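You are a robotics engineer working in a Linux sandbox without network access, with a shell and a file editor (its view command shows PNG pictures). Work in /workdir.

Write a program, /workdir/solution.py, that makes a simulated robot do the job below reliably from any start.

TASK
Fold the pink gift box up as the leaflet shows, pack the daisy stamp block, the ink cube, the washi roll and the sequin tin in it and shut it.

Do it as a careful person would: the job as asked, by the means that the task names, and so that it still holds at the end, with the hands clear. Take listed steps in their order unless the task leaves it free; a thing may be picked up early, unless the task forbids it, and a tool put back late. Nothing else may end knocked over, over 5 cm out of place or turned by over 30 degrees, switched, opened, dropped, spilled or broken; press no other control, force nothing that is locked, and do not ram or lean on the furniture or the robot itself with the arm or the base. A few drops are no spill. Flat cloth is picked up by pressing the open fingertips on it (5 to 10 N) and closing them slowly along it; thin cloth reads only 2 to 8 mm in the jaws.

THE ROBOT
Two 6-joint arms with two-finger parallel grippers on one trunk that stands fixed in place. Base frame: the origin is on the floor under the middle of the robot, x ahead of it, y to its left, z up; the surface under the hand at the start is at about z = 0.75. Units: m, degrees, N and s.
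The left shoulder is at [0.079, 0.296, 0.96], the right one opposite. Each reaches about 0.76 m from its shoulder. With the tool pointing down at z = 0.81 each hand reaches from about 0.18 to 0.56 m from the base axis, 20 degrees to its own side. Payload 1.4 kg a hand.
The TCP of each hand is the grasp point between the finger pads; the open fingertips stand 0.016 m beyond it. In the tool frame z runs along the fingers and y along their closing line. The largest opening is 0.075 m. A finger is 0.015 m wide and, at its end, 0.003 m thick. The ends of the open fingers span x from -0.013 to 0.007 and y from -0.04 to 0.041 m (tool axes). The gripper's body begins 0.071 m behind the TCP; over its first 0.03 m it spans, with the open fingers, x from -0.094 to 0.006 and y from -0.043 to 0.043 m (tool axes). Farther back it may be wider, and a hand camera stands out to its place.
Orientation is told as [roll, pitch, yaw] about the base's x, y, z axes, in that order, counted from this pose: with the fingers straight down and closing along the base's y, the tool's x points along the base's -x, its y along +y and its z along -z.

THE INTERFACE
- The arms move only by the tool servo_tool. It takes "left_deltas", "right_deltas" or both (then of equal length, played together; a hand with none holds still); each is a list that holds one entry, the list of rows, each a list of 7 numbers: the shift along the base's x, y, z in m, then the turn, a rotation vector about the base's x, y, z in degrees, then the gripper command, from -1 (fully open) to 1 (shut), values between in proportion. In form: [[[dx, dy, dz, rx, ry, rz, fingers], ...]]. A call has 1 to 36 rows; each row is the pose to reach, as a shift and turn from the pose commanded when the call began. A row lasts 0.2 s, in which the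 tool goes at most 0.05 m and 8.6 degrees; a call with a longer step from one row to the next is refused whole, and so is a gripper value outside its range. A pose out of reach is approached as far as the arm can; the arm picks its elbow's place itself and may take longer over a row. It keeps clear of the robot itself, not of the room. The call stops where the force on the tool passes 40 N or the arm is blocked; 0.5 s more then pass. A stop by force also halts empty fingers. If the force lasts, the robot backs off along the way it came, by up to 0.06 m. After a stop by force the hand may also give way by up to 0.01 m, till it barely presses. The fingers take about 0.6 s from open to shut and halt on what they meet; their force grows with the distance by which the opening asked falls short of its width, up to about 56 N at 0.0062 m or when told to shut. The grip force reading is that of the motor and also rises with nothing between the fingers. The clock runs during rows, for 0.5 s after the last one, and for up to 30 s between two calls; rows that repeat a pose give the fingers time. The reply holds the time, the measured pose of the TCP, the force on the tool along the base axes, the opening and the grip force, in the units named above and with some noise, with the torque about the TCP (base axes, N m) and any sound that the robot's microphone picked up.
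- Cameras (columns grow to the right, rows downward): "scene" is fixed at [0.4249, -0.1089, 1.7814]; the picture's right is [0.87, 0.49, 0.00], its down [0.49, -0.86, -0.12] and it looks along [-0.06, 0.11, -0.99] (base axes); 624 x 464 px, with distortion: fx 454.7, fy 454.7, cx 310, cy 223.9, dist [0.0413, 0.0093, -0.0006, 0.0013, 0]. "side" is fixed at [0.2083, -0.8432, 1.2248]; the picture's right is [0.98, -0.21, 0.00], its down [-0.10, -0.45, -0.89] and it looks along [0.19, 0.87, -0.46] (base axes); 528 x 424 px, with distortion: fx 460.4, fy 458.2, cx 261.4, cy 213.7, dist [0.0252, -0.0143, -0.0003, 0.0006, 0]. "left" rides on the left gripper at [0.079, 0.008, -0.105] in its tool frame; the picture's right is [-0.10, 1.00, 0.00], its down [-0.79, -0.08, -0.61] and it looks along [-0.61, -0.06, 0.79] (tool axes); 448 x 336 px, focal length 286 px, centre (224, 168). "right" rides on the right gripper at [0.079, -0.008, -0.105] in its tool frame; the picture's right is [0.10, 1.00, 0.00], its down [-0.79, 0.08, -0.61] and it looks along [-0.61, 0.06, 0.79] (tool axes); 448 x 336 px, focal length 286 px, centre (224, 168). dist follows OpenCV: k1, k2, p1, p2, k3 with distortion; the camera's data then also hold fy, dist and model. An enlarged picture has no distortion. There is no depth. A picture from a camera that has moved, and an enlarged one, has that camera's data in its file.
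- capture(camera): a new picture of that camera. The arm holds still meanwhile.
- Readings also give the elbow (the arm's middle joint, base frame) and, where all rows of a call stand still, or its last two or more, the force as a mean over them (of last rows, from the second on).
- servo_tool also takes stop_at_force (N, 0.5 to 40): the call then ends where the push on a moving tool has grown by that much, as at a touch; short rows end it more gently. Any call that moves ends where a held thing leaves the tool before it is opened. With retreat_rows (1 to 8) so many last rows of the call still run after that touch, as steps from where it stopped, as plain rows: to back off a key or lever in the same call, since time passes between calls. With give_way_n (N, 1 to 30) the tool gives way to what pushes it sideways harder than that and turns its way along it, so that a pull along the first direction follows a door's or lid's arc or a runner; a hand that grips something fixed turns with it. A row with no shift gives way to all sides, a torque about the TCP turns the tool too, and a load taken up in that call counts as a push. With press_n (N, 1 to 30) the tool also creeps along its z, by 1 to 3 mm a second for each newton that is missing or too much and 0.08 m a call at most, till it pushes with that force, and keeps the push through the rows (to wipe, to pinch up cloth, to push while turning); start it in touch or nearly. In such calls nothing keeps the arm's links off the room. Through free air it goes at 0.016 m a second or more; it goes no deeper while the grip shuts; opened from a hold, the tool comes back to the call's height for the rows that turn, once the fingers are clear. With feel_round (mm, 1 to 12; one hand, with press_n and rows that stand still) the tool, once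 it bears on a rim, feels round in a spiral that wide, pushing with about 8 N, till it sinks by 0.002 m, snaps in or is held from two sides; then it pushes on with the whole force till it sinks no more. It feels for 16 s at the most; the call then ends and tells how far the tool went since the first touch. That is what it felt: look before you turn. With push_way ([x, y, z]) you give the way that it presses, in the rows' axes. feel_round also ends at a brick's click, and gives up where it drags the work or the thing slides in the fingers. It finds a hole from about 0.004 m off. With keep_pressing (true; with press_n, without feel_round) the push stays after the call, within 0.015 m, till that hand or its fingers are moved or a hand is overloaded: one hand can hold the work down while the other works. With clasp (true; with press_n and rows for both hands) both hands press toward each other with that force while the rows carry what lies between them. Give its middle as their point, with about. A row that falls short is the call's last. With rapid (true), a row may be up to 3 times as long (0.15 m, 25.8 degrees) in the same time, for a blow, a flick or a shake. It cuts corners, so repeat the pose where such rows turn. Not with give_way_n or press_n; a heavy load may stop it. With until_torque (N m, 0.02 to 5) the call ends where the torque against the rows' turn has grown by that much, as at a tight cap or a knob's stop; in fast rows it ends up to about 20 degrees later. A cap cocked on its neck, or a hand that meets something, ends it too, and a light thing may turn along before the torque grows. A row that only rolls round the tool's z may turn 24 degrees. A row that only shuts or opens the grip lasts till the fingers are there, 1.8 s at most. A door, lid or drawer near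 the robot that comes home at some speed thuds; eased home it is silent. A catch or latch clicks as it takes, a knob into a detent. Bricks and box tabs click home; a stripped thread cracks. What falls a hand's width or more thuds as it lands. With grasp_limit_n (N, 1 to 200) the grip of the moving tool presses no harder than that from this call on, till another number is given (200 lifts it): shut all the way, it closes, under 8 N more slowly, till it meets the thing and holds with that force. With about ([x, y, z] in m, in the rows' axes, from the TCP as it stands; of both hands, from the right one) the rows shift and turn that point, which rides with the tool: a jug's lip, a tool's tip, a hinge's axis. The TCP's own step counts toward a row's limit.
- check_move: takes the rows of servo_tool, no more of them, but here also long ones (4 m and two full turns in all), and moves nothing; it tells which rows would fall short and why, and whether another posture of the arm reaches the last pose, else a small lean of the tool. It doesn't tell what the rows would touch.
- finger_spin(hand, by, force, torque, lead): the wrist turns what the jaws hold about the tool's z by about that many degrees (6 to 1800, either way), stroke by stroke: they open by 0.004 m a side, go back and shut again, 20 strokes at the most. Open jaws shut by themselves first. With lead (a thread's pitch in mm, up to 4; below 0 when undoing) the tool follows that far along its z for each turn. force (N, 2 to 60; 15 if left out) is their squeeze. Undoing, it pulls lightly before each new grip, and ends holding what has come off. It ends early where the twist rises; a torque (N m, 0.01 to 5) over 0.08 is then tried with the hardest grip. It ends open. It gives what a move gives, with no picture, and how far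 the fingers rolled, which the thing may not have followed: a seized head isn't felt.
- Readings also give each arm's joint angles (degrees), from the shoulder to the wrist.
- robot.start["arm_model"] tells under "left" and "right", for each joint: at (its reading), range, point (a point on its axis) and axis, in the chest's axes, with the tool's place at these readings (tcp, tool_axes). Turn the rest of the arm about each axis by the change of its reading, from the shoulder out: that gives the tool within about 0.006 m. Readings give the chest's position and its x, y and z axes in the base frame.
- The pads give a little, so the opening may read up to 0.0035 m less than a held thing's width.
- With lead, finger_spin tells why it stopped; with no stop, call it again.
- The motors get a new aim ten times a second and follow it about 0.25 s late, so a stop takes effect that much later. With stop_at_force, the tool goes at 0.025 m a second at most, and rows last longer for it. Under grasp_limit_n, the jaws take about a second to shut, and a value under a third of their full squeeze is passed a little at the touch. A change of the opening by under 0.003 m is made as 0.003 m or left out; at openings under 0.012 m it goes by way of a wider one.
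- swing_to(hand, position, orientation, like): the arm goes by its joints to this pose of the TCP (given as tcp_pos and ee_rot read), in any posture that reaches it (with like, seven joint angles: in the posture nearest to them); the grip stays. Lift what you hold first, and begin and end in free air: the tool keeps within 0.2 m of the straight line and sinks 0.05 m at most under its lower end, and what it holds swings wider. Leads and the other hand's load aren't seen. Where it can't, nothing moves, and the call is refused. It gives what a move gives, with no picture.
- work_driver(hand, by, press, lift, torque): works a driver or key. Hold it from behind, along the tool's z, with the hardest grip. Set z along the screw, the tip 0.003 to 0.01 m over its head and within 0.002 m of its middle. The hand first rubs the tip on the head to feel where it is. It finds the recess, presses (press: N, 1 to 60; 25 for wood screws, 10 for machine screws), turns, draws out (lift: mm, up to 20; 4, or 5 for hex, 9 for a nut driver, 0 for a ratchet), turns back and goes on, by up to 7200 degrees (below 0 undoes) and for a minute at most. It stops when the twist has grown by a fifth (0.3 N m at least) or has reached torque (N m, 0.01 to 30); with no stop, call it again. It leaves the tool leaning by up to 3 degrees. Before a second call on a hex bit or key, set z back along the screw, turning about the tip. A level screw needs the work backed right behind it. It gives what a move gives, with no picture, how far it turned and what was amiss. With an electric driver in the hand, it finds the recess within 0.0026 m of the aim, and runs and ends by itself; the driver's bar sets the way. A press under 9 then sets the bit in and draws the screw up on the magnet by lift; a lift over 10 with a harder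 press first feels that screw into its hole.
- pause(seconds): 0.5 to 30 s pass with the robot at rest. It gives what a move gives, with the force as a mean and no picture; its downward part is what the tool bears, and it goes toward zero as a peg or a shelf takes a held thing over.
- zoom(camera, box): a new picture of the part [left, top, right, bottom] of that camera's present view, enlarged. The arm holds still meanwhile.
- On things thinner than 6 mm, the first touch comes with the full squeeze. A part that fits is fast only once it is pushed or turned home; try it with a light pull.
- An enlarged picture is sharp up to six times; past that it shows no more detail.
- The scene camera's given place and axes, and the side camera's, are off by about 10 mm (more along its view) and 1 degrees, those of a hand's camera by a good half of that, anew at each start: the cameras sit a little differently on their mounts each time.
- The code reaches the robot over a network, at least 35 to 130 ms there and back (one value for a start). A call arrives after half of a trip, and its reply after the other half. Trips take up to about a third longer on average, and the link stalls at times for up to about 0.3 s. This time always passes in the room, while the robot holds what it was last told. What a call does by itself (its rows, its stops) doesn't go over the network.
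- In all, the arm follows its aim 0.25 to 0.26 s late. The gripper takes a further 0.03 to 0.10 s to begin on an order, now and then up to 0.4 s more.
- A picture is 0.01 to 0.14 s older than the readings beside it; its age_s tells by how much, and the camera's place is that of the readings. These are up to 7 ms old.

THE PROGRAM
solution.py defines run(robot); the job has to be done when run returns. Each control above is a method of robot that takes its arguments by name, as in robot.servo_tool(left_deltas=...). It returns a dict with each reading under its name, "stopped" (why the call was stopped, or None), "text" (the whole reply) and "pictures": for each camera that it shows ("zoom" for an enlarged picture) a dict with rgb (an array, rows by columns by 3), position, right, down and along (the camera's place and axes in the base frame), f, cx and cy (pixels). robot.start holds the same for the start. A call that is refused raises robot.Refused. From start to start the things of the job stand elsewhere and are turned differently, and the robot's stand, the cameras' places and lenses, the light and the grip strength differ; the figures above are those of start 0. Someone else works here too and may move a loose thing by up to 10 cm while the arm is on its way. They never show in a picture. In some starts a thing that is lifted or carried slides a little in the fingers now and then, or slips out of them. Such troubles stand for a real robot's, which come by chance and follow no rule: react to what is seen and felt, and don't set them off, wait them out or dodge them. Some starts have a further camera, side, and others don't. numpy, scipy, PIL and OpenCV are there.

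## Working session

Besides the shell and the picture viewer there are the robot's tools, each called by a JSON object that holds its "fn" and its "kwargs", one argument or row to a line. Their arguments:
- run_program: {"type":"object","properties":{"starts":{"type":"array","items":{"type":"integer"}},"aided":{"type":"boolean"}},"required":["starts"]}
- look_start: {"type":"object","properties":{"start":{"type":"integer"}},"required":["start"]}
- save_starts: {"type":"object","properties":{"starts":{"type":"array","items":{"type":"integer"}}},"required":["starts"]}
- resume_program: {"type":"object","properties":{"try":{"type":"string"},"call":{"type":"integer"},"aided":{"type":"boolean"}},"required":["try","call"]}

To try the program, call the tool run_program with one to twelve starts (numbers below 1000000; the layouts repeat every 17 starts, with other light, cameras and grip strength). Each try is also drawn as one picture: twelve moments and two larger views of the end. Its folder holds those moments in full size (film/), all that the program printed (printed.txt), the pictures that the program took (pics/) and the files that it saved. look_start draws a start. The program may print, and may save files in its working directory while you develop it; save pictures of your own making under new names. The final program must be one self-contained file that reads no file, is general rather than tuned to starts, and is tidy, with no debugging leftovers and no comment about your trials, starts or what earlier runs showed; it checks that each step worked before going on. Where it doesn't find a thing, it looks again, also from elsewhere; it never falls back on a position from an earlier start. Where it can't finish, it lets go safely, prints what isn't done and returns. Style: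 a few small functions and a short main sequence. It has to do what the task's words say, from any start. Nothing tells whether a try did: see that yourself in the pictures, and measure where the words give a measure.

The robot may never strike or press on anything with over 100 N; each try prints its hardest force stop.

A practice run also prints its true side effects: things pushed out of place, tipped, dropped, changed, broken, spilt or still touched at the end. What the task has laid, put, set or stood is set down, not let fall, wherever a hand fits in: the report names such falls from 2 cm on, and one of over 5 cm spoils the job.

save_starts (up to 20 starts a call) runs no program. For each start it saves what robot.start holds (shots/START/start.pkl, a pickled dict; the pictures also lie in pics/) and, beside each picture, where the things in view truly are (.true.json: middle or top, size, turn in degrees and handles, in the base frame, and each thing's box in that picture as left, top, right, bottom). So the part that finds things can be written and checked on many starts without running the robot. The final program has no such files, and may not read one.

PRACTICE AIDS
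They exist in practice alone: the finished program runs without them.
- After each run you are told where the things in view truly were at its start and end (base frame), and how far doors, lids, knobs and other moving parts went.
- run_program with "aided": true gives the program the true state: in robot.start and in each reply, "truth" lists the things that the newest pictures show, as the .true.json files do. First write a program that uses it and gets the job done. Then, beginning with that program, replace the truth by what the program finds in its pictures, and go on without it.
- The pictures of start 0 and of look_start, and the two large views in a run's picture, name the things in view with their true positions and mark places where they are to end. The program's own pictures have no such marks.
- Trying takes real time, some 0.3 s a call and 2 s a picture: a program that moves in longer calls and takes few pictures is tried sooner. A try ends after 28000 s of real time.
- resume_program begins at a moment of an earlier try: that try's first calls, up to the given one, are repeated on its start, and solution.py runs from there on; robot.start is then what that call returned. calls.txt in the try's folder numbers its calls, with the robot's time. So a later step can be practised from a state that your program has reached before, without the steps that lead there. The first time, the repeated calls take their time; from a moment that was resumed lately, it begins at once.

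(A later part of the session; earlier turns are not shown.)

```bash
cd /workdir && ls && wc -l src/*.py && cat src/a_geom.py src/b_arm.py
```

```text
dg.py
dry17.py
dryall.py
ed.py
exp.py
exp_lid_ok.py
kin.py
kin2.py
lib0.py
lib1.py
lookoff.py
mk.py
mont.py
off.py
pics
runs
shots
smoke.py
solution.py
src
src_hook
src_v1
src_v2
start0
v.sh
vis0.py
   79 src/a_geom.py
  282 src/b_arm.py
   69 src/c_box.py
  347 src/d_eye.py
   77 src/dev.py
  533 src/e_steps.py
 1387 total
"""Fold the pink gift box, pack the four craft things in it and shut it.

Lengths are in mm, angles in degrees, forces in N. The world frame is the robot's
base frame lifted to the table top.
"""
import re

import cv2
import numpy as np
from numpy.linalg import inv, norm
from scipy.optimize import least_squares
from scipy.spatial.distance import cdist
from scipy.spatial.transform import Rotation

X, Y, Z = np.eye(3)
DOWN = np.diag([-1.0, 1.0, -1.0])


class Stuck(Exception):
    """A step cannot be carried out."""


# ---------------------------------------------------------------- geometry

def world(metres):
    return np.array(metres) * 1000 - 750 * Z


def turn(axis, degrees):
    return cv2.Rodrigues(np.asarray(axis, float) * np.radians(degrees))[0]


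def rotvec(R):
    return np.degrees(Rotation.from_matrix(R).as_rotvec())


def yaw_of(T):
    return np.degrees(np.arctan2(T[1, 0], T[0, 0]))


def pose(at=(0, 0, 0), R=np.eye(3)):
    T = np.eye(4)
    T[:3, :3], T[:3, 3] = R, at
    return T


def about(point, axis, degrees):
    R = turn(axis, degrees)
    return pose(point - R @ point, R)


def nudge(x):
    return pose(x[:3], turn(x[3:], 1))


def between(A, B):
    """Shift and rotation vector that lead from pose A to pose B."""
    return np.r_[B[:3, 3] - A[:3, 3], rotvec(B[:3, :3] @ A[:3, :3].T)]


def advance(A, step):
    return pose(A[:3, 3] + step[:3], turn(step[3:], 1) @ A[:3, :3])


def apply(T, points):
    return np.asarray(points, float) @ T[:3, :3].T + T[:3, 3]


def sin(degrees):
    return np.sin(np.radians(degrees))


def cos(degrees):
    return np.cos(np.radians(degrees))


def stated_pose(picture):
    axes = np.c_[picture["right"], picture["down"], picture["along"]]
    return pose(world(picture["position"]), Rotation.from_matrix(axes).as_matrix())


# ---------------------------------------------------------------- the arms

JOINTS = [0, 1, 3, 4, 5, 6]
STIFFNESS = np.radians([80, 80, 80, 10, 10, 10]) * 1000  # N mm per degree
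FRICTION = np.array([0.37, 0.31, 0.33, 0.8, 0.85, 0.9])  # degrees that a joint trails
FRICTION_PER_LEVER = np.array([0, 2.33, 2.3, 5, 5, 0]) / 1000
SAG_PER_LEVER = np.array([0, 2.5, 0, 9, 13, 0]) / 1000
FLEX = np.array([0.06, 0.05, 0.05, 0.9, 1, 0.9]) / 1000  # degrees per N mm that the readings miss
BACKLASH = 0.11
MOST_LEAD = 30  # degrees by which a push may turn the commanded pose
# Spread of what is calibrated: joint zeros, joint gains, arm base, camera mount.
ERROR_SPREAD = np.r_[[1.5] * 3, [4] * 3, [0.5] * 6, [20] * 3, [1.5] * 3, [0.5] * 6]
TIPS = pose(16 * Z)
HAND = [(6, -43, -75), (6, 43, -75), (-97, -43, -75), (-97, 43, -75), (79, 0, -105)]
TRUNK_X, TRUNK_Z = 188, 160  # the hand has to stay ahead of the one or above the other
PARKED = np.array([-50, 10, 90, 75, 90, 0])


def in_short_steps(last, rows):
    steps = []
    for goal, fingers in rows:
        step = between(last, goal)
        n = int(max(norm(step[:3]) / 48, norm(step[3:]) / 8.2)) + 1
        steps += [(advance(last, step * (k + 1) / n), fingers) for k in range(n)]
        last = goal
    return steps


class Arm:
    """A soft arm, steered by where its fingertips truly are.

    Moves are given in `frame`. They lead the point between the fingertips or, with
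    finger = 1 or -1, the tip on that side of the tool's y.
    """

    def __init__(self, robot, name):
        self.robot, self.name, self.reply = robot, name, robot.start
        model, chest = robot.start["arm_model"][name], world(robot.start["chest position"])
        self.home, ranges, points, axes = (np.array(model[key])[JOINTS]
                                           for key in ("at", "range", "point", "axis"))
        self.low, self.high = ranges.T
        self.low[2] = 38  # a straighter elbow does not follow its commands
        self.points, self.axes = points * 1000 + chest, axes / norm(axes, axis=1)[:, None]
        tool_axes = Rotation.from_matrix(np.transpose(model["tool_axes"])).as_matrix()
        self.tool = self.command = pose(np.array(model["tcp"]) * 1000 + chest, tool_axes)
        self.mount = self.stated_mount = inv(self.tool) @ stated_pose(robot.start["pictures"][name])
        self.errors, self.frame = np.zeros(len(ERROR_SPREAD)), np.eye(4)
        self.q, self.way, self.trim = self.home.copy(), np.zeros(6), np.zeros(6)
        self.gap, self.finger, self.push, self.clicked = 75.0, 0, np.zeros(3), False
        self.rows, self.last_row, self.squeeze, self.adrift, self.other = [], (self.tool, -1), 25, False, None

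    def chain(self, q):
        """The TCP as the robot reads it, and each joint's place and axis."""
        T, points, axes = np.eye(4), [], []
        for point, axis, angle in zip(self.points, self.axes, q - self.home):
            points.append(apply(T, point))
            axes.append(T[:3, :3] @ axis)
            T = T @ about(point, axis, angle)
        return T @ self.tool, np.array(points), np.array(axes)

    def torques(self, q, point, force):
        T, points, axes = self.chain(q)
        return (axes * np.cross(apply(T, point) - points, force)).sum(1)

    def true_tool(self, q, way=0, errors=None):
        e = self.errors if errors is None else errors
        slack = SAG_PER_LEVER * self.torques(q, (-44, 0, -120), -Z) - BACKLASH * way
        q = q + slack + e[:6] + e[6:12] * np.radians(q - self.home)
        return pose(400 * X) @ nudge(e[12:18]) @ pose(-400 * X) @ self.chain(q)[0]

    def true_camera(self, q, way, errors):
        return self.true_tool(q, way, errors) @ nudge(errors[18:]) @ self.mount

    def solve(self, goal, q, true=True):
        """Joint readings that bring the TCP to the goal, and what is then missing."""
        low, high = (self.low + 3, self.high - 3) if true else (self.low - 30, self.high + 30)
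        for _ in range(40):
            T, points, axes = self.chain(q)
            miss = between(self.true_tool(q) if true else T, goal) * [1, 1, 1, 2, 2, 2]
            if norm(miss) < 0.03:
                break
            J = np.c_[np.radians(np.cross(axes, T[:3, 3] - points)), 2 * axes].T
            for joint in (2, 5, 3, 0):
                step = np.linalg.solve(J.T @ J + 0.003 * np.eye(6), J.T @ miss)
                if q[joint] == (high if step[joint] > 0 else low)[joint]:
                    J[:, joint] = 0
            step /= max(1, abs(step).max() / 15)
            q = np.clip(q + step, low, high)
        return q, norm(miss)

    def reaches(self, T):
        q, miss = self.solve(T @ inv(TIPS), self.home)
        x, _, z = apply(self.chain(q)[0], HAND).T
        return miss < 1 and all((x > TRUNK_X) | (z > TRUNK_Z))

    def offset(self, point):
        """How far the hand's body truly is from where it is read, with the fingers at a point."""
        q = self.solve(pose(point, DOWN), self.home)[0]
        return apply(self.true_tool(q) - self.chain(q)[0], -75 * Z)

    def first_reachable(self, frame, points, turns):
        """The first of the turns in which the fingertips reach all points."""
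        for R in turns:
            if all(self.reaches(frame @ pose(at, R)) for at in points):
                return R
        raise Stuck(f"the {self.name} hand cannot reach")

    def heading(self, point):
        return np.degrees(np.arctan2(point[1] - self.points[0, 1], point[0] - self.points[0, 0]))

    def read(self, key):
        return np.array(self.reply[f"{self.name}_{key}"])

    def joints(self):
        R = Rotation.from_euler("xyz", self.read("ee_rot"), degrees=True).as_matrix() @ DOWN
        return self.solve(pose(world(self.read("tcp_pos")), R), self.read("joint angles")[JOINTS], False)[0]

    def opening(self):
        return self.read("opening") * 1000

    def led(self):
        return TIPS @ pose(self.finger * self.gap / 2 * Y)

    def aim(self, q=None):
        return inv(self.frame) @ self.true_tool(self.q if q is None else q) @ self.led()

    def at(self):
        return self.aim(self.joints() - FLEX * self.load())[:3, 3]

    def load(self):
        torques = self.torques(self.q, self.led()[:3, 3], self.push)
        return torques / max(1, norm(torques * (1 / STIFFNESS + FLEX) @ self.chain(self.q)[2]) / MOST_LEAD)

    def queue(self, q, grip=None):
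        """Add a row that leads the joints by their friction and by the push that is wanted."""
        self.way = np.clip(self.way + 12 * (q - self.q), -1, 1)
        self.trim *= np.exp(-abs(q - self.q) / 6)
        self.q = q
        lead = self.friction() * self.way + self.trim + self.load() * (1 / STIFFNESS + FLEX)
        goal = self.chain(np.clip(q + lead, self.low + 1, self.high - 1))[0]
        self.rows.append((goal, np.clip(1 - (self.gap if grip is None else grip) / 37.5, -1, 1)))

    def friction(self):
        return FRICTION + FRICTION_PER_LEVER * abs(self.torques(self.q, (-44, 0, -131), -Z))

    def plan(self, at=None, R=None, gap=None, push=None, grip=None, pace=12, rows=1):
        """Queue a straight move; what is left out stays. `grip` is an opening asked short of `gap`."""
        first, gap0, push0 = self.aim(), self.gap, self.push
        step = between(first, pose(first[:3, 3] if at is None else at, first[:3, :3] if R is None else R))
        gap = gap0 if gap is None else gap
        push = push0 if push is None else self.frame[:3, :3] @ push
        n = int(np.ceil(max(rows, norm(step[:3]) / pace, norm(step[3:]) / min(pace / 2.5, 8),
                            abs(gap - gap0) / min(pace, 20), norm((push - push0) / [1.2, 1.2, 4]))))
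        for t in np.arange(1, n + 1) / n:
            self.gap, self.push = gap0 + (gap - gap0) * t, push0 + (push - push0) * t
            q, miss = self.solve(self.frame @ advance(first, step * t) @ inv(self.led()), self.q)
            if miss > 2: log('IK short', self.name, round(miss), q)  #dev
            if miss > 15:
                raise Stuck(f"the {self.name} hand cannot reach")
            self.queue(q, grip)
        return self

    def play(self, squeeze=25):
        """Send the queued rows. Where something leaves the grip, note it and go on."""
        rows, self.rows, self.squeeze, stops = self.rows, [], squeeze, 0
        while rows:
            rows = in_short_steps(self.command, rows)
            part, self.last_row = rows[:36], rows[-1]
            deltas = [np.r_[between(self.command, T) / [1e3, 1e3, 1e3, 1, 1, 1], fingers].tolist()
                      for T, fingers in part]
            self.other.reply, before = self.reply, self.command
            self.reply = self.robot.servo_tool(**{f"{self.name}_deltas": [deltas]}, grasp_limit_n=squeeze)
            remarks(self.reply)  #dev
            self.command, done = part[-1][0], len(part)
            self.clicked |= "click" in self.reply["text"]
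            if self.reply["stopped"] or "out of reach" in self.reply["text"]:
                done, stops = int(re.search(r"rows? (\d+)|$", self.reply["text"])[1] or done), stops + 1
                self.recover([before, *(T for T, _ in part)][done - 1:done + 1])
                if stops > 3 or not re.search("left the tool|blocked", self.reply["text"]):
                    self.q, self.push, self.way, self.trim = self.joints(), 0 * Z, np.zeros(6), np.zeros(6)
                    self.last_row = self.command, part[done - 1][1]
                    raise Stuck(f"the {self.name} arm was held up")
                step = between(self.command, part[done - 1][0])
                rows[done:done] = [(advance(self.command, step * k / 8), part[done - 1][1]) for k in range(1, 9)]
            self.other.reply, rows = self.reply, rows[done:]

    def recover(self, step):
        """A stop sets both arms' commands to where they stood; the moving one has run on a little since."""
        first, last = (self.solve(T, self.q, False)[0] for T in step)
        run_on = np.clip(1.25 * (last - first), -self.friction(), self.friction()) * bool(self.reply["stopped"])
        self.command, self.adrift = self.chain(self.joints() - run_on)[0], True
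        if self.reply["stopped"]:
            other = self.other
            other.command, other.adrift, other.rows = other.chain(other.joints())[0], True, [other.last_row]
            other.reply, reply = self.reply, self.reply
            other.play(other.squeeze)
            self.reply = reply

    def go(self, *args, squeeze=25, **kwargs):
        self.plan(*args, **kwargs).play(squeeze)

    def follow(self, at, R=None, gap=None, more=0, least=-8, most=8):
        """A short move that pushes harder, within limits, as far as the card has kept the fingers from their aim."""
        axes = self.frame[:3, :3]
        levers = np.array([self.torques(self.q, self.led()[:3, 3], axis) for axis in axes.T])
        give = np.radians(levers / STIFFNESS) @ levers.T + np.eye(3)
        push = self.push @ axes + more + np.linalg.solve(give, self.aim()[:3, 3] - self.at())
        self.go(at, R, gap, np.clip(push, least, most), rows=2)

    def settle(self, within=1.2):
        """Trim away what friction has left between the aim and the readings."""
        for _ in range(3):
            if norm(self.at() - self.aim()[:3, 3]) < within:
                break
            miss, friction = self.q - self.joints(), self.friction()
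            held = friction * self.way + self.trim + miss
            off = abs(miss) > [0.05, 0.05, 0.07, 0.12, 0.15, 0.3]
            self.way = np.where(off, np.sign(miss), self.way)
            trim = np.where(held * self.way > 0.6 * friction, held, 0.85 * friction * self.way)
            self.trim = np.where(off, np.clip(trim - friction * self.way, -friction, friction), self.trim)
            self.go()

    def swing(self, q, height):
        """Queue a move through free air, joint by joint, that stays above a height."""
        first = self.q
        n = int(abs(q - first).max() / 5) + 2
        for t in np.arange(1, n + 1) / n:
            self.queue(self.raised(first + (q - first) * (0.5 - cos(180 * t) / 2), height))

    def raised(self, q, height):
        T = self.true_tool(q)
        return self.solve(pose(max(0, height - (T @ TIPS)[2, 3]) * Z) @ T, q)[0]

    def rise(self, height):
        """Go up into free air. After a stop the commanded pose is unknown, so it is set anew there."""
        self.push = 0 * Z
        self.swing(self.raised(self.q, height), -50)
        if self.adrift:
            self.play()
            self.reply = self.robot.swing_to(
                hand=self.name, position=(self.command[:3, 3] / 1000 + 0.75 * Z).tolist(),
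                orientation=Rotation.from_matrix(self.command[:3, :3] @ DOWN).as_euler("xyz", degrees=True).tolist(),
                like=self.read("joint angles").tolist())
            remarks(self.reply)  #dev
            self.adrift = False

    def travel(self, frame, at, R, gap, finger=0, height=100):
        """Rise, cross over at a safe height and come down to a pose in a new frame."""
        self.rise(height)
        self.frame, self.gap, self.finger = frame, gap, finger
        q, miss = self.solve(frame @ pose(at, R) @ inv(self.led()), self.home)
        if miss > 15:
            raise Stuck(f"the {self.name} hand cannot reach")
        self.swing(self.raised(q, height), height)
        self.plan().go(at, R, rows=2)

    def ease(self):
        """Stop pushing, then stop gripping."""
        if self.push.any():
            self.go(push=0 * Z)
        if self.read("grasp_force") > 3:
            self.go(gap=min(75, self.opening() + 14), rows=3)

    def park(self):
        if abs(self.q - PARKED).max() > 1:
            self.ease()
            self.rise(200)
            self.gap = 75
            self.swing(PARKED, 180)
            self.play()

    def touch(self):
        """Come down until the fingers bear, and take where they stand as the aim."""
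        for _ in range(15):
            self.go(self.aim()[:3, 3] - 3 * Z)
            if _ > 6: log('touch', self.at(), self.aim()[:3, 3], self.read('ft_force'))  #dev
            if self.read("ft_force")[2] > 2 and self.at()[2] - self.aim()[2, 3] > 4:
                self.q = self.joints()
                return
        raise Stuck("the fingers found nothing to bear on")
```

```bash
cd /workdir && cat src/c_box.py src/d_eye.py
```

```text
# ---------------------------------------------------------------- the box
# In the box's frame x points to the side that is far from the robot, y to the front wall.

def mirrored(half):
    return half + [(-x, y) for x, y in half[::-1]]


def cut_pattern():
    """Each panel's parent, the way it sticks out, its crease's place that way, its outline."""
    panels = {
        "base": (None, Y, 0, mirrored([(96.5, -86.5), (96.5, 86.5)])),
        "front": ("base", Y, 86.5, mirrored([(97.7, 86.5), (97.7, 134.7)])),
        "top": ("front", Y, 134.7, mirrored([(93.5, 134.7), (93.5, 141.3)])),
        "inner": ("top", Y, 141.3, mirrored([(93.5, 141.3), (91, 186.5), (70, 186.5),
                                             (70, 189.3), (36, 189.3), (36, 186.5)])),
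        "back": ("base", -Y, 86.5, mirrored([(96.5, -134.7), (96.5, -86.5)])),
        "lid": ("back", -Y, 134.7, mirrored([(92.3, -297.5), (92.3, -134.7)])),
        "flap": ("lid", -Y, 297.5, mirrored([(76, -336.5), (87.5, -297.5)])),
    }
    for s, which in ((1, "far"), (-1, "near")):
        side = f"{which} side"
        for name, parent, out, crease, outline in (
                ("side", "base", s * X, 96.5, [(96.5, -83.3), (144.5, -83.3), (144.5, 83.3), (96.5, 83.3)]),
                ("front ear", side, Y, 83.3,
                 [(99.5, 83.3), (142.6, 83.3), (142.6, 122), (133, 142.3), (99.5, 142.3)]),
                ("back ear", side, -Y, 83.3,
                 [(99.5, -138.3), (133, -138.3), (142.6, -119), (142.6, -83.3), (99.5, -83.3)]),
                ("wing", "lid", s * X, 92.3, [(92.3, -290), (132, -274.5), (132, -184), (125, -170),
                                              (116, -156), (105, -145.5), (92.3, -140)])):
            panels[f"{which} {name}"] = (parent, out, crease, [(s * x, y) for x, y in outline][::s])
    return panels


PANELS = cut_pattern()
SLOTS = [[(a, 77.5), (a, 81.7), (b, 81.7), (b, 77.5)] for a, b in ((35, 71.2), (-71.2, -35))]
HALF_CARD = 1.5


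def inside(outline, points):
    a = np.array(outline)
    d, y = np.roll(a, -1, 0) - a, points[:, 1, None] - a[:, 1]
    crossed = ((y < 0) != (y < d[:, 1])) & (points[:, 0, None] < a[:, 0] + y * d[:, 0] / (d[:, 1] + 1e-9))
    return crossed.sum(1) % 2 == 1


def rim_points():
    """Points round all panels: place, outward normal, panel number, whether the edge is cut."""
    outlines = [panel[3] for panel in PANELS.values()]
    found = []
    for number, outline in [*enumerate(outlines), *((0, slot) for slot in SLOTS)]:
        corners = np.c_[outline, np.zeros(len(outline))]
        for a, edge in zip(corners, np.roll(corners, -1, 0) - corners):
            n = int(norm(edge) / 4)
            found += [(a + edge * (k + 0.5) / n, np.cross(edge, Z) / norm(edge), number) for k in range(n)]
    points, normals, numbers = map(np.array, zip(*found))
    beyond = sum(inside(outline, points + 0.2 * normals).astype(int) for outline in outlines + SLOTS)
    return points, normals, numbers, beyond != 1


RIM, RIM_NORMAL, RIM_PANEL, RIM_CUT = rim_points()


def panel_poses(place, angles):
    poses = {None: place @ pose(HALF_CARD * Z)}
    for name, (parent, out, crease, _) in PANELS.items():
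        poses[name] = poses[parent] @ about(crease * out, np.cross(out, Z), angles[name])
    return np.array([poses[name] for name in PANELS])


# ---------------------------------------------------------------- seeing

class View:
    """A picture, with the place of its camera and maps for finding the card's edges."""

    def __init__(self, picture, camera):
        self.rgb, self.camera = picture["rgb"], camera
        self.focal, self.centre = picture["f"], np.array([picture["cx"], picture["cy"]])
        r, g, b = cv2.GaussianBlur(self.rgb.astype(np.float32), (0, 0), 0.7).transpose(2, 0, 1)
        self.tint = 0.65 * r + 0.35 * b - g
        self.pink = self.tint / (g + 20)
        dark = cv2.morphologyEx(np.uint8(r < 62), cv2.MORPH_OPEN, np.ones((7, 7)))
        self.clear = 1 - cv2.dilate(dark, np.ones((9, 9))).astype(np.float32)

    def hide(self, joints):
        """Leave out what an arm with these joints covers."""
        joints = apply(inv(self.camera), joints)
        for link in zip(joints, joints[1:]):
            width = 100 * self.focal / np.mean(link, 0)[2]
            cv2.polylines(self.clear, [np.int32(self.pixels(np.array(link)))], False, 0, int(width))

    def pixels(self, points):
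        """Where points given in the camera's frame appear."""
        return points[..., :2] / np.maximum(points[..., 2:], 1) * self.focal + self.centre

    def nearest_edges(self, pixels, normals, reach):
        """How far along each normal the pink ends; very far where it does not."""
        t = np.arange(-reach - 3, reach + 3.1, 0.5)
        line = pixels[:, None] + normals[:, None] * t[:, None]
        tint, pink, clear = (sample(image, line) for image in (self.tint, self.pink, self.clear))
        drop = 1 - (0.6 * tint[:, 8:-4] + 0.4 * tint[:, 10:-2]) / np.maximum(tint[:, 2:-10], 1)
        slope = tint[:, 4:-8] - tint[:, 8:-4]
        good = (slope >= np.roll(slope, 1, 1)) & (slope > np.roll(slope, -1, 1)) & (slope > 2)
        good &= (pink[:, :-12] > 0.1) & (clear[:, 6:-6] + clear[:, 12:] > 1.99) & (drop > 0.3)
        merit = good * (1 + np.minimum(drop, 0.8) - 0.5 * abs(t[6:-6]) / reach)
        near = merit.argmax(1)[:, None] + np.arange(3, 9)
        weight = np.take_along_axis(np.maximum(-np.diff(tint), 1e-6), near, 1)
        return np.where(good.any(1), (weight * t[near]).sum(1) / weight.sum(1) + 0.25, 1e4)


def sample(image, pixels):
    return cv2.remap(image, np.float32(pixels - 0.5), None, cv2.INTER_LINEAR)


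def on_rim(poses, offset=0):
    """The rim points on the faces that the camera sees; poses and points are in its frame."""
    facing = -np.sign((poses[:, :3, 2] * poses[:, :3, 3]).sum(1))
    points = RIM + offset + HALF_CARD * facing[RIM_PANEL, None] * Z
    return np.einsum("nij,nj->ni", poses[RIM_PANEL, :3, :3], points) + poses[RIM_PANEL, :3, 3]


def card_depth(poses, points):
    """At what fraction of the way to each point the line of sight first meets card."""
    depth = np.full(len(points), np.inf)
    for back, panel in zip(inv(poses), PANELS.values()):
        rays = points @ back[:3, :3].T
        t = (np.sign(back[2, 3]) * HALF_CARD - back[2, 3]) / (rays[:, 2] + 1e-9)
        met = (t > 0) & inside(panel[3], back[:3, 3] + rays * t[:, None])
        depth[met] = np.minimum(depth, t)[met]
    return depth


def measure_edges(view, poses, reach):
    """The rim points that should show as an edge: number, pixel, normal, offset of the edge seen."""
    points, outer = on_rim(poses), on_rim(poses, 4 * RIM_NORMAL)
    pixels = view.pixels(points)
    normals = (view.pixels(on_rim(poses, np.cross(Z, RIM_NORMAL))) - pixels) @ [[0, -1], [1, 0]]
    normals /= norm(normals, axis=1)[:, None] + 1e-9
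    width = ((view.pixels(outer) - pixels) * normals).sum(1)
    normals *= np.sign(width)[:, None]
    cut_shows = RIM_CUT & (((outer - points) * points).sum(1) < -norm(points, axis=1))
    shown = (card_depth(poses, points) > 1 - 2 / norm(points, axis=1)) & (points[:, 2] > 30)
    shown &= (cut_shows | np.isinf(card_depth(poses, outer))) & (abs(width) > 0.5)
    shown = np.flatnonzero(shown & (sample(view.clear, pixels[None])[0] > 0.99))
    offsets = view.nearest_edges(pixels[shown], normals[shown], reach) if len(shown) else np.zeros(0)
    return shown, pixels[shown], normals[shown], offsets


def fit_edges(views, model, spread, x, reaches):
    """Fit x so that model(x), the panel poses in each view's frame, lies on the edges seen.

    Returns x and a score: the edges met less half of those missed.
    """
    for reach in reaches:
        now, moved = model(x), [model(x + 0.01 * e) for e in np.eye(len(x))]
        J, offsets = [], []
        for k, view in enumerate(views):
            shown, pixels, normals, offset = measure_edges(view, now[k], reach)
            J.append([((view.pixels(on_rim(m[k])[shown]) - pixels) * normals).sum(1) * 100 for m in moved])
            offsets.append(offset)
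        J, offsets, step = np.hstack(J).T, np.hstack(offsets), 0 * x
        for sharpness in range(2, 8):
            weight = (2 / reach / (1 + ((offsets - J @ step) * sharpness / reach) ** 2)) ** 2
            known = J.T @ (J * weight[:, None]) + np.diag(spread ** -2.0)
            step = np.linalg.solve(known, J.T @ (weight * offsets) - x / spread ** 2)
        x = x + step
    met = abs(offsets - J @ step) < 1.5
    return x, met.sum() - 0.5 * (~met).sum()


CELL = 4
GRID = np.stack(np.meshgrid(np.arange(0, 900, CELL), np.arange(-800, 600, CELL), [0], indexing="ij"), -1)[:, :, 0]


def from_above(view, image, height, grid=GRID):
    return sample(image, view.pixels(apply(inv(view.camera), grid + height * Z)))


# How far the scene camera, then each view from a hand, may be shifted and turned.
CAMERA_SPREAD = [1, 1, 0.1, 0.01, 0.01, 0.01] + [1.5, 1.5, 1.5, 0.4, 0.4, 0.4] * 2
# Creases that move together, and how they may stand.
STATES = {"front": [("front", "top", "inner"), (0, 0, 0), (0, 16, 0), (25, 16, 0), (50, 16, 0),
                    (52, 55, 10), (52, 55, 55), (90, 82, 97)],
          "lid": [("lid", "back", "flap"), (94, 88, 86), (86, 89, 90), (75, 89, 80),
                  *((lid, back, 70) for lid in (0, 20, 40, 60) for back in (35, 60, 85))]}


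class Bench:
    """The robot's arms and cameras, and what is known of the box."""

    def __init__(self, robot):
        self.robot, self.left, self.right = robot, Arm(robot, "left"), Arm(robot, "right")
        self.left.other, self.right.other = self.right, self.left
        self.scene, self.scene_fix = robot.start["pictures"]["scene"], np.eye(4)
        self.place, self.angles = np.eye(4), dict.fromkeys(PANELS, 0.0)

    def scene_view(self, points=None):
        """An undistorted picture from the scene camera, enlarged to the given points."""
        size = np.array(self.scene["rgb"].shape[1::-1])
        corners = np.array([0 * size, size])
        if points is not None:
            whole = View(self.scene, self.scene_fix @ stated_pose(self.scene))
            pixels = whole.pixels(apply(inv(whole.camera), points))
            corners = np.clip([pixels.min(0) - 25, pixels.max(0) + 25], [[0], [40]], [size - 40, size])
        picture = self.robot.zoom(camera="scene", box=corners.astype(int).ravel().tolist())["pictures"]["zoom"]
        view = View(picture, self.scene_fix @ stated_pose(picture))
        for arm in self.left, self.right:
            view.hide(arm.chain(arm.q)[1][1:4])
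        return view

    def hand_view(self, arm):
        picture = self.robot.capture(camera=arm.name)["pictures"][arm.name]
        posture = arm.solve(stated_pose(picture) @ inv(arm.stated_mount), arm.q, False)[0], arm.way
        view = View(picture, arm.true_camera(*posture, arm.errors))
        view.posture = posture
        return view

    def crease(self, name):
        """A frame on a panel's crease: x points into the parent panel, z out of its inner face."""
        parent, out, distance, _ = PANELS[name]
        T = panel_poses(self.place, self.angles)[list(PANELS).index(parent)]
        return T @ pose(distance * out, np.c_[-out, np.cross(out, Z), Z])

    def middle(self, name):
        return on_rim(panel_poses(self.place, self.angles))[RIM_PANEL == list(PANELS).index(name)].mean(0)

    def search(self):
        """Find the box roughly, wherever it lies, by its shape from above."""
        view = self.scene_view()
        seen = np.float32(from_above(view, view.pink, 3) > 0.15) - 0.5 * from_above(view, view.clear, 3)
        slant = (self.place - view.camera)[:2, 3] / view.camera[2, 3]
        matches = []
        for yaw in range(-180, 180, 4):
            shape = np.zeros((181, 181), np.float32)
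            for T, panel in zip(panel_poses(pose(R=turn(Z, yaw)), self.angles), PANELS.values()):
                corners = panel[3] @ T[:3, :2].T + T[:3, 3]
                cv2.fillPoly(shape, [np.int32((corners[:, :2] + corners[:, 2:] * slant)[:, ::-1] / CELL + 90.5)], 1)
            overlap = cv2.filter2D(seen, -1, shape, borderType=cv2.BORDER_CONSTANT)
            matches.append((overlap.max(), yaw, overlap.argmax()))
        _, yaw, cell = max(matches)
        self.place = pose(GRID.reshape(-1, 3)[cell], turn(Z, yaw))
        log('search', self.place[:2, 3], yaw)  #dev

    def guesses(self, name):
        """How a crease, and those that move with it, may stand."""
        if name in STATES:
            return [dict(zip(STATES[name][0], state)) for state in STATES[name][1:]]
        parent = PANELS[name][0]
        return [{name: angle, **({parent: self.angles[parent]} if "ear" in name else {})} for angle in range(0, 106, 10)]

    def fit(self, views, guess):
        """The score, place and crease angles of the box that fits the views best, near a guess."""
        angles = {**self.angles, **guess}
        names = [name for name in PANELS if name in guess or "ear" in name or angles[name] > 5]
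        spread = np.r_[20, 20, 8, [12 if name in guess else 3 for name in names], CAMERA_SPREAD[:6 * len(views)]]

        def box(x):
            changed = {name: angles[name] + change for name, change in zip(names, x[3:])}
            return self.place @ pose((x[0], x[1], 0), turn(Z, x[2])), {**angles, **changed}

        def model(x):
            poses, errors = panel_poses(*box(x)), x[3 + len(names):].reshape(-1, 6)
            return [inv(view.camera @ nudge(error)) @ poses for view, error in zip(views, errors)]

        x, score = fit_edges(views, model, spread, 0 * spread, (30, 20, 12, 7, 4, 3))
        place, angles = box(x)
        self.last_x = {**getattr(self, 'last_x', {}), score: x[9 + len(names):]}  #dev
        return score, place, {name: angles[name] for name in guess}

    def look(self, name=None, *hand_views):
        """Measure where the box lies and how far a crease is folded, from above and from the hands."""
        views = [self.scene_view(on_rim(panel_poses(self.place, self.angles))), *hand_views]
        keep('look', views=[(cv2.imencode('.jpg', v.rgb, [1, 97])[1].ravel(), v.focal, v.centre, v.camera) for v in views], place=self.place, angles=dict(self.angles), name=name, truth=self.robot.truth, to_mine=getattr(self, 'to_mine', None), joints=[a.chain(a.q)[1] for a in (self.left, self.right)])  #dev
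        self.last_x = {}  #dev
        fits = [self.fit(views, guess) for guess in (self.guesses(name) if name else [{}])]
        score, place, angles = max(fits, key=lambda fit: fit[0])
        if score < 20:
            log('  look#%d low' % _kept[0], score)  #dev
            raise Stuck("the box is not seen as it should be")
        self.place = place
        self.angles.update(angles)
        report(self, list(angles), score, self.last_x[score])  #dev

    def let_go(self):
        for move in Arm.ease, Arm.park:
            move(self.left)
            move(self.right)


def find_blank(bench):
    """Find the flat blank from above, and true the scene camera up on it."""
    bench.search()
    view = bench.scene_view(apply(bench.place, RIM))

    def place(x):
        return bench.place @ pose((x[0], x[1], 0), turn(Z, x[2]))

    x, score = fit_edges([view], lambda x: [inv(view.camera @ nudge(x[3:])) @ panel_poses(place(x), bench.angles)],
                         np.r_[50, 50, 20, 10, 10, 20, 1, 1, 0.5], np.zeros(9), (20, 12, 7, 4, 3, 3))
    log('blank', place(x)[:2, 3], x, score)  #dev
    if score < 150:
        raise Stuck("the flat box was not found")
    bench.place, bench.scene_fix = place(x), view.camera @ nudge(x[3:]) @ inv(view.camera) @ bench.scene_fix


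def true_mount(views, mount):
    """Where the camera sits on the hand, from where it sees the corners of the open fingertips."""
    corners = np.array([[6.4, -38.7, 15], [6.4, 38.7, 15]])
    red = np.float32(np.percentile([view.rgb[..., 0] for view in views], 60, axis=0))
    window = np.stack(np.meshgrid(np.arange(-35, 35, 0.25), np.arange(-45, 45, 0.25)), -1)

    def expected(x):
        return views[0].pixels(apply(inv(pose(x[:3], turn(Z, x[3])) @ mount), corners))

    seen = []
    for pixel in expected(np.zeros(4)):
        patch = sample(red, pixel + window)
        parts = cv2.connectedComponents(np.uint8(patch < (patch[-1].min() + np.median(patch[:40])) / 2))[1]
        finger = parts == parts[-1, patch[-1].argmin()]
        top = finger.any(1).argmax()
        seen.append(pixel + [window[top, finger[top + 6], 0].mean(), window[top, 0, 1]])
    x = least_squares(lambda x: (expected(x) - seen).ravel(), np.zeros(4)).x
    log('mount', x)  #dev
    return pose(x[:3], turn(Z, x[3])) @ mount


def calibrate(bench, arm, viewpoints):
    """Learn from views of the flat blank how far the arm's readings are off."""
    place, flat, views = bench.place, panel_poses(bench.place, bench.angles), []
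    for at, R in viewpoints:
        arm.travel(np.eye(4), at, R, 75, height=90)
        views.append(bench.hand_view(arm))
    arm.park()
    bench.look()
    if norm(between(place, bench.place)) > 2.5:
        raise Stuck("the box was moved")
    arm.mount = true_mount(views, arm.mount)

    def refit(errors, count, reaches):
        def model(x):
            return [inv(arm.true_camera(*view.posture, x)) @ flat for view in views[:count]]
        errors, score = fit_edges(views[:count], model, ERROR_SPREAD, errors, reaches)
        return score, tuple(errors)

    wrist_errors = [np.r_[0, 0, 0, a, b, np.zeros(19)] for a in (-5, 0, 5) for b in (-4, 0, 4)]
    score, errors = max(refit(errors, 2, (40, 30, 20, 12, 7, 4)) for errors in wrist_errors)
    for count in range(3, len(views) + 1):
        score, errors = refit(np.array(errors), count, (25, 12, 6, 3))
        log(score, end=' ')  #dev
    log('cal', arm.name, np.array(errors))  #dev
    if score < 70 * len(views):
        raise Stuck(f"the {arm.name} hand could not be trued up")
    arm.errors = np.array(errors)


# Log ratios red/green and green/blue, counted from those of the table.
COLOURS = {"table": (0, 0), "board": (0.14, 0.26), "card": (0.36, -0.08), "card in shade": (0.6, 0.05),
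           "daisy stamp block": (0.28, 0.32), "sequin tin": (0.07, 0.5),
           "ink cube": (-0.36, -0.42), "washi roll": (-0.33, 0.4)}
# Width of each thing, and how far down from its top it keeps its colour.
THINGS = {"daisy stamp block": (45, 14), "ink cube": (34, 9), "washi roll": (46, 19), "sequin tin": (42, 0)}
SQUARE, TOP = ("daisy stamp block", "ink cube"), 28


def colour_mask(view, name):
    logs = np.log(cv2.GaussianBlur(np.float32(view.rgb), (0, 0), 0.8) + 8)
    ratios = logs[..., :2] - logs[..., 1:]

    def commonest(colour):
        lit = ratios[view.clear > 0]
        for spread in (0.12, 0.08, 0.06, 0.04, 0.04):
            colour = np.median([colour, *lit[norm(lit - colour, axis=1) < spread][::20]], axis=0)
        return colour

    ratios -= commonest((0.05, 0.09))
    ratios *= np.clip(norm(COLOURS["board"]) / norm(commonest(COLOURS["board"])), 0.8, 1.3)
    nearest = np.argmin([norm(ratios - colour, axis=2) for colour in COLOURS.values()], 0)
    return np.float32(nearest == list(COLOURS).index(name))


def find_thing(view, name):
    """The pose of a thing's foot, or None where it is not seen whole."""
    width, depth = THINGS[name]
    mask = colour_mask(view, name)
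    cell = cv2.blur(from_above(view, mask, TOP), (width // CELL,) * 2).argmax()
    patch = (GRID[:121, :121] - GRID[60, 60]) / CELL + GRID.reshape(-1, 3)[cell]
    foot = np.ones(patch.shape[:2], np.uint8)
    for height in (TOP, TOP - depth):
        seen = cv2.blur(from_above(view, mask, height, patch), (3, 3)) > 0.5
        seen = cv2.morphologyEx(np.uint8(seen), cv2.MORPH_CLOSE, np.ones((9, 9)))
        outlines = cv2.findContours(seen, cv2.RETR_EXTERNAL, cv2.CHAIN_APPROX_NONE)[0]
        if not outlines:
            return None
        foot *= cv2.fillConvexPoly(0 * seen, cv2.convexHull(max(outlines, key=len)), 1)
    if not 0.5 < foot.sum() / width ** 2 < 1.35:
        return None
    points = patch[foot > 0]
    return pose(points.mean(0), turn(Z, cv2.minAreaRect(np.float32(points[:, :2]))[2]))


def find_room(bench):
    """Find the table's near edge and the board. Away from the robot, the table is free as far as the blank lies."""
    view, (x, y) = bench.scene_view(), bench.place[:2, 3]
    shade = np.log(from_above(view, np.float32(view.rgb[..., 1]), 0) + 10)[:, abs(GRID[0, :, 1] - y) < 350]
    steps, places = np.median(abs(shade[2:] - shade[:-2]), axis=1), GRID[1:-1, 0, 0]
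    steps *= (x - 300 < places) & (places < x - 155)
    bench.edge = places[steps > 0.5 * steps.max()].max()
    bench.far = apply(bench.place, RIM)[:, 0].max()
    wood = np.uint8(cv2.blur(from_above(view, colour_mask(view, "board"), 8), (3, 3)) > 0.4)
    near = (GRID[..., 0] > bench.edge) & (norm(GRID - apply(bench.place, 300 * Y), axis=2) < 400)
    _, parts, stats, _ = cv2.connectedComponentsWithStats(wood * near)
    if len(stats) < 2:
        raise Stuck("the board with the things was not found")
    bench.board = GRID[parts == 1 + stats[1:, cv2.CC_STAT_AREA].argmax()][:, :2]
    log('room', bench.edge, round(bench.far), len(bench.board), bench.board.mean(0), bench.board[bench.board[:, 1].argmin()])  #dev
```

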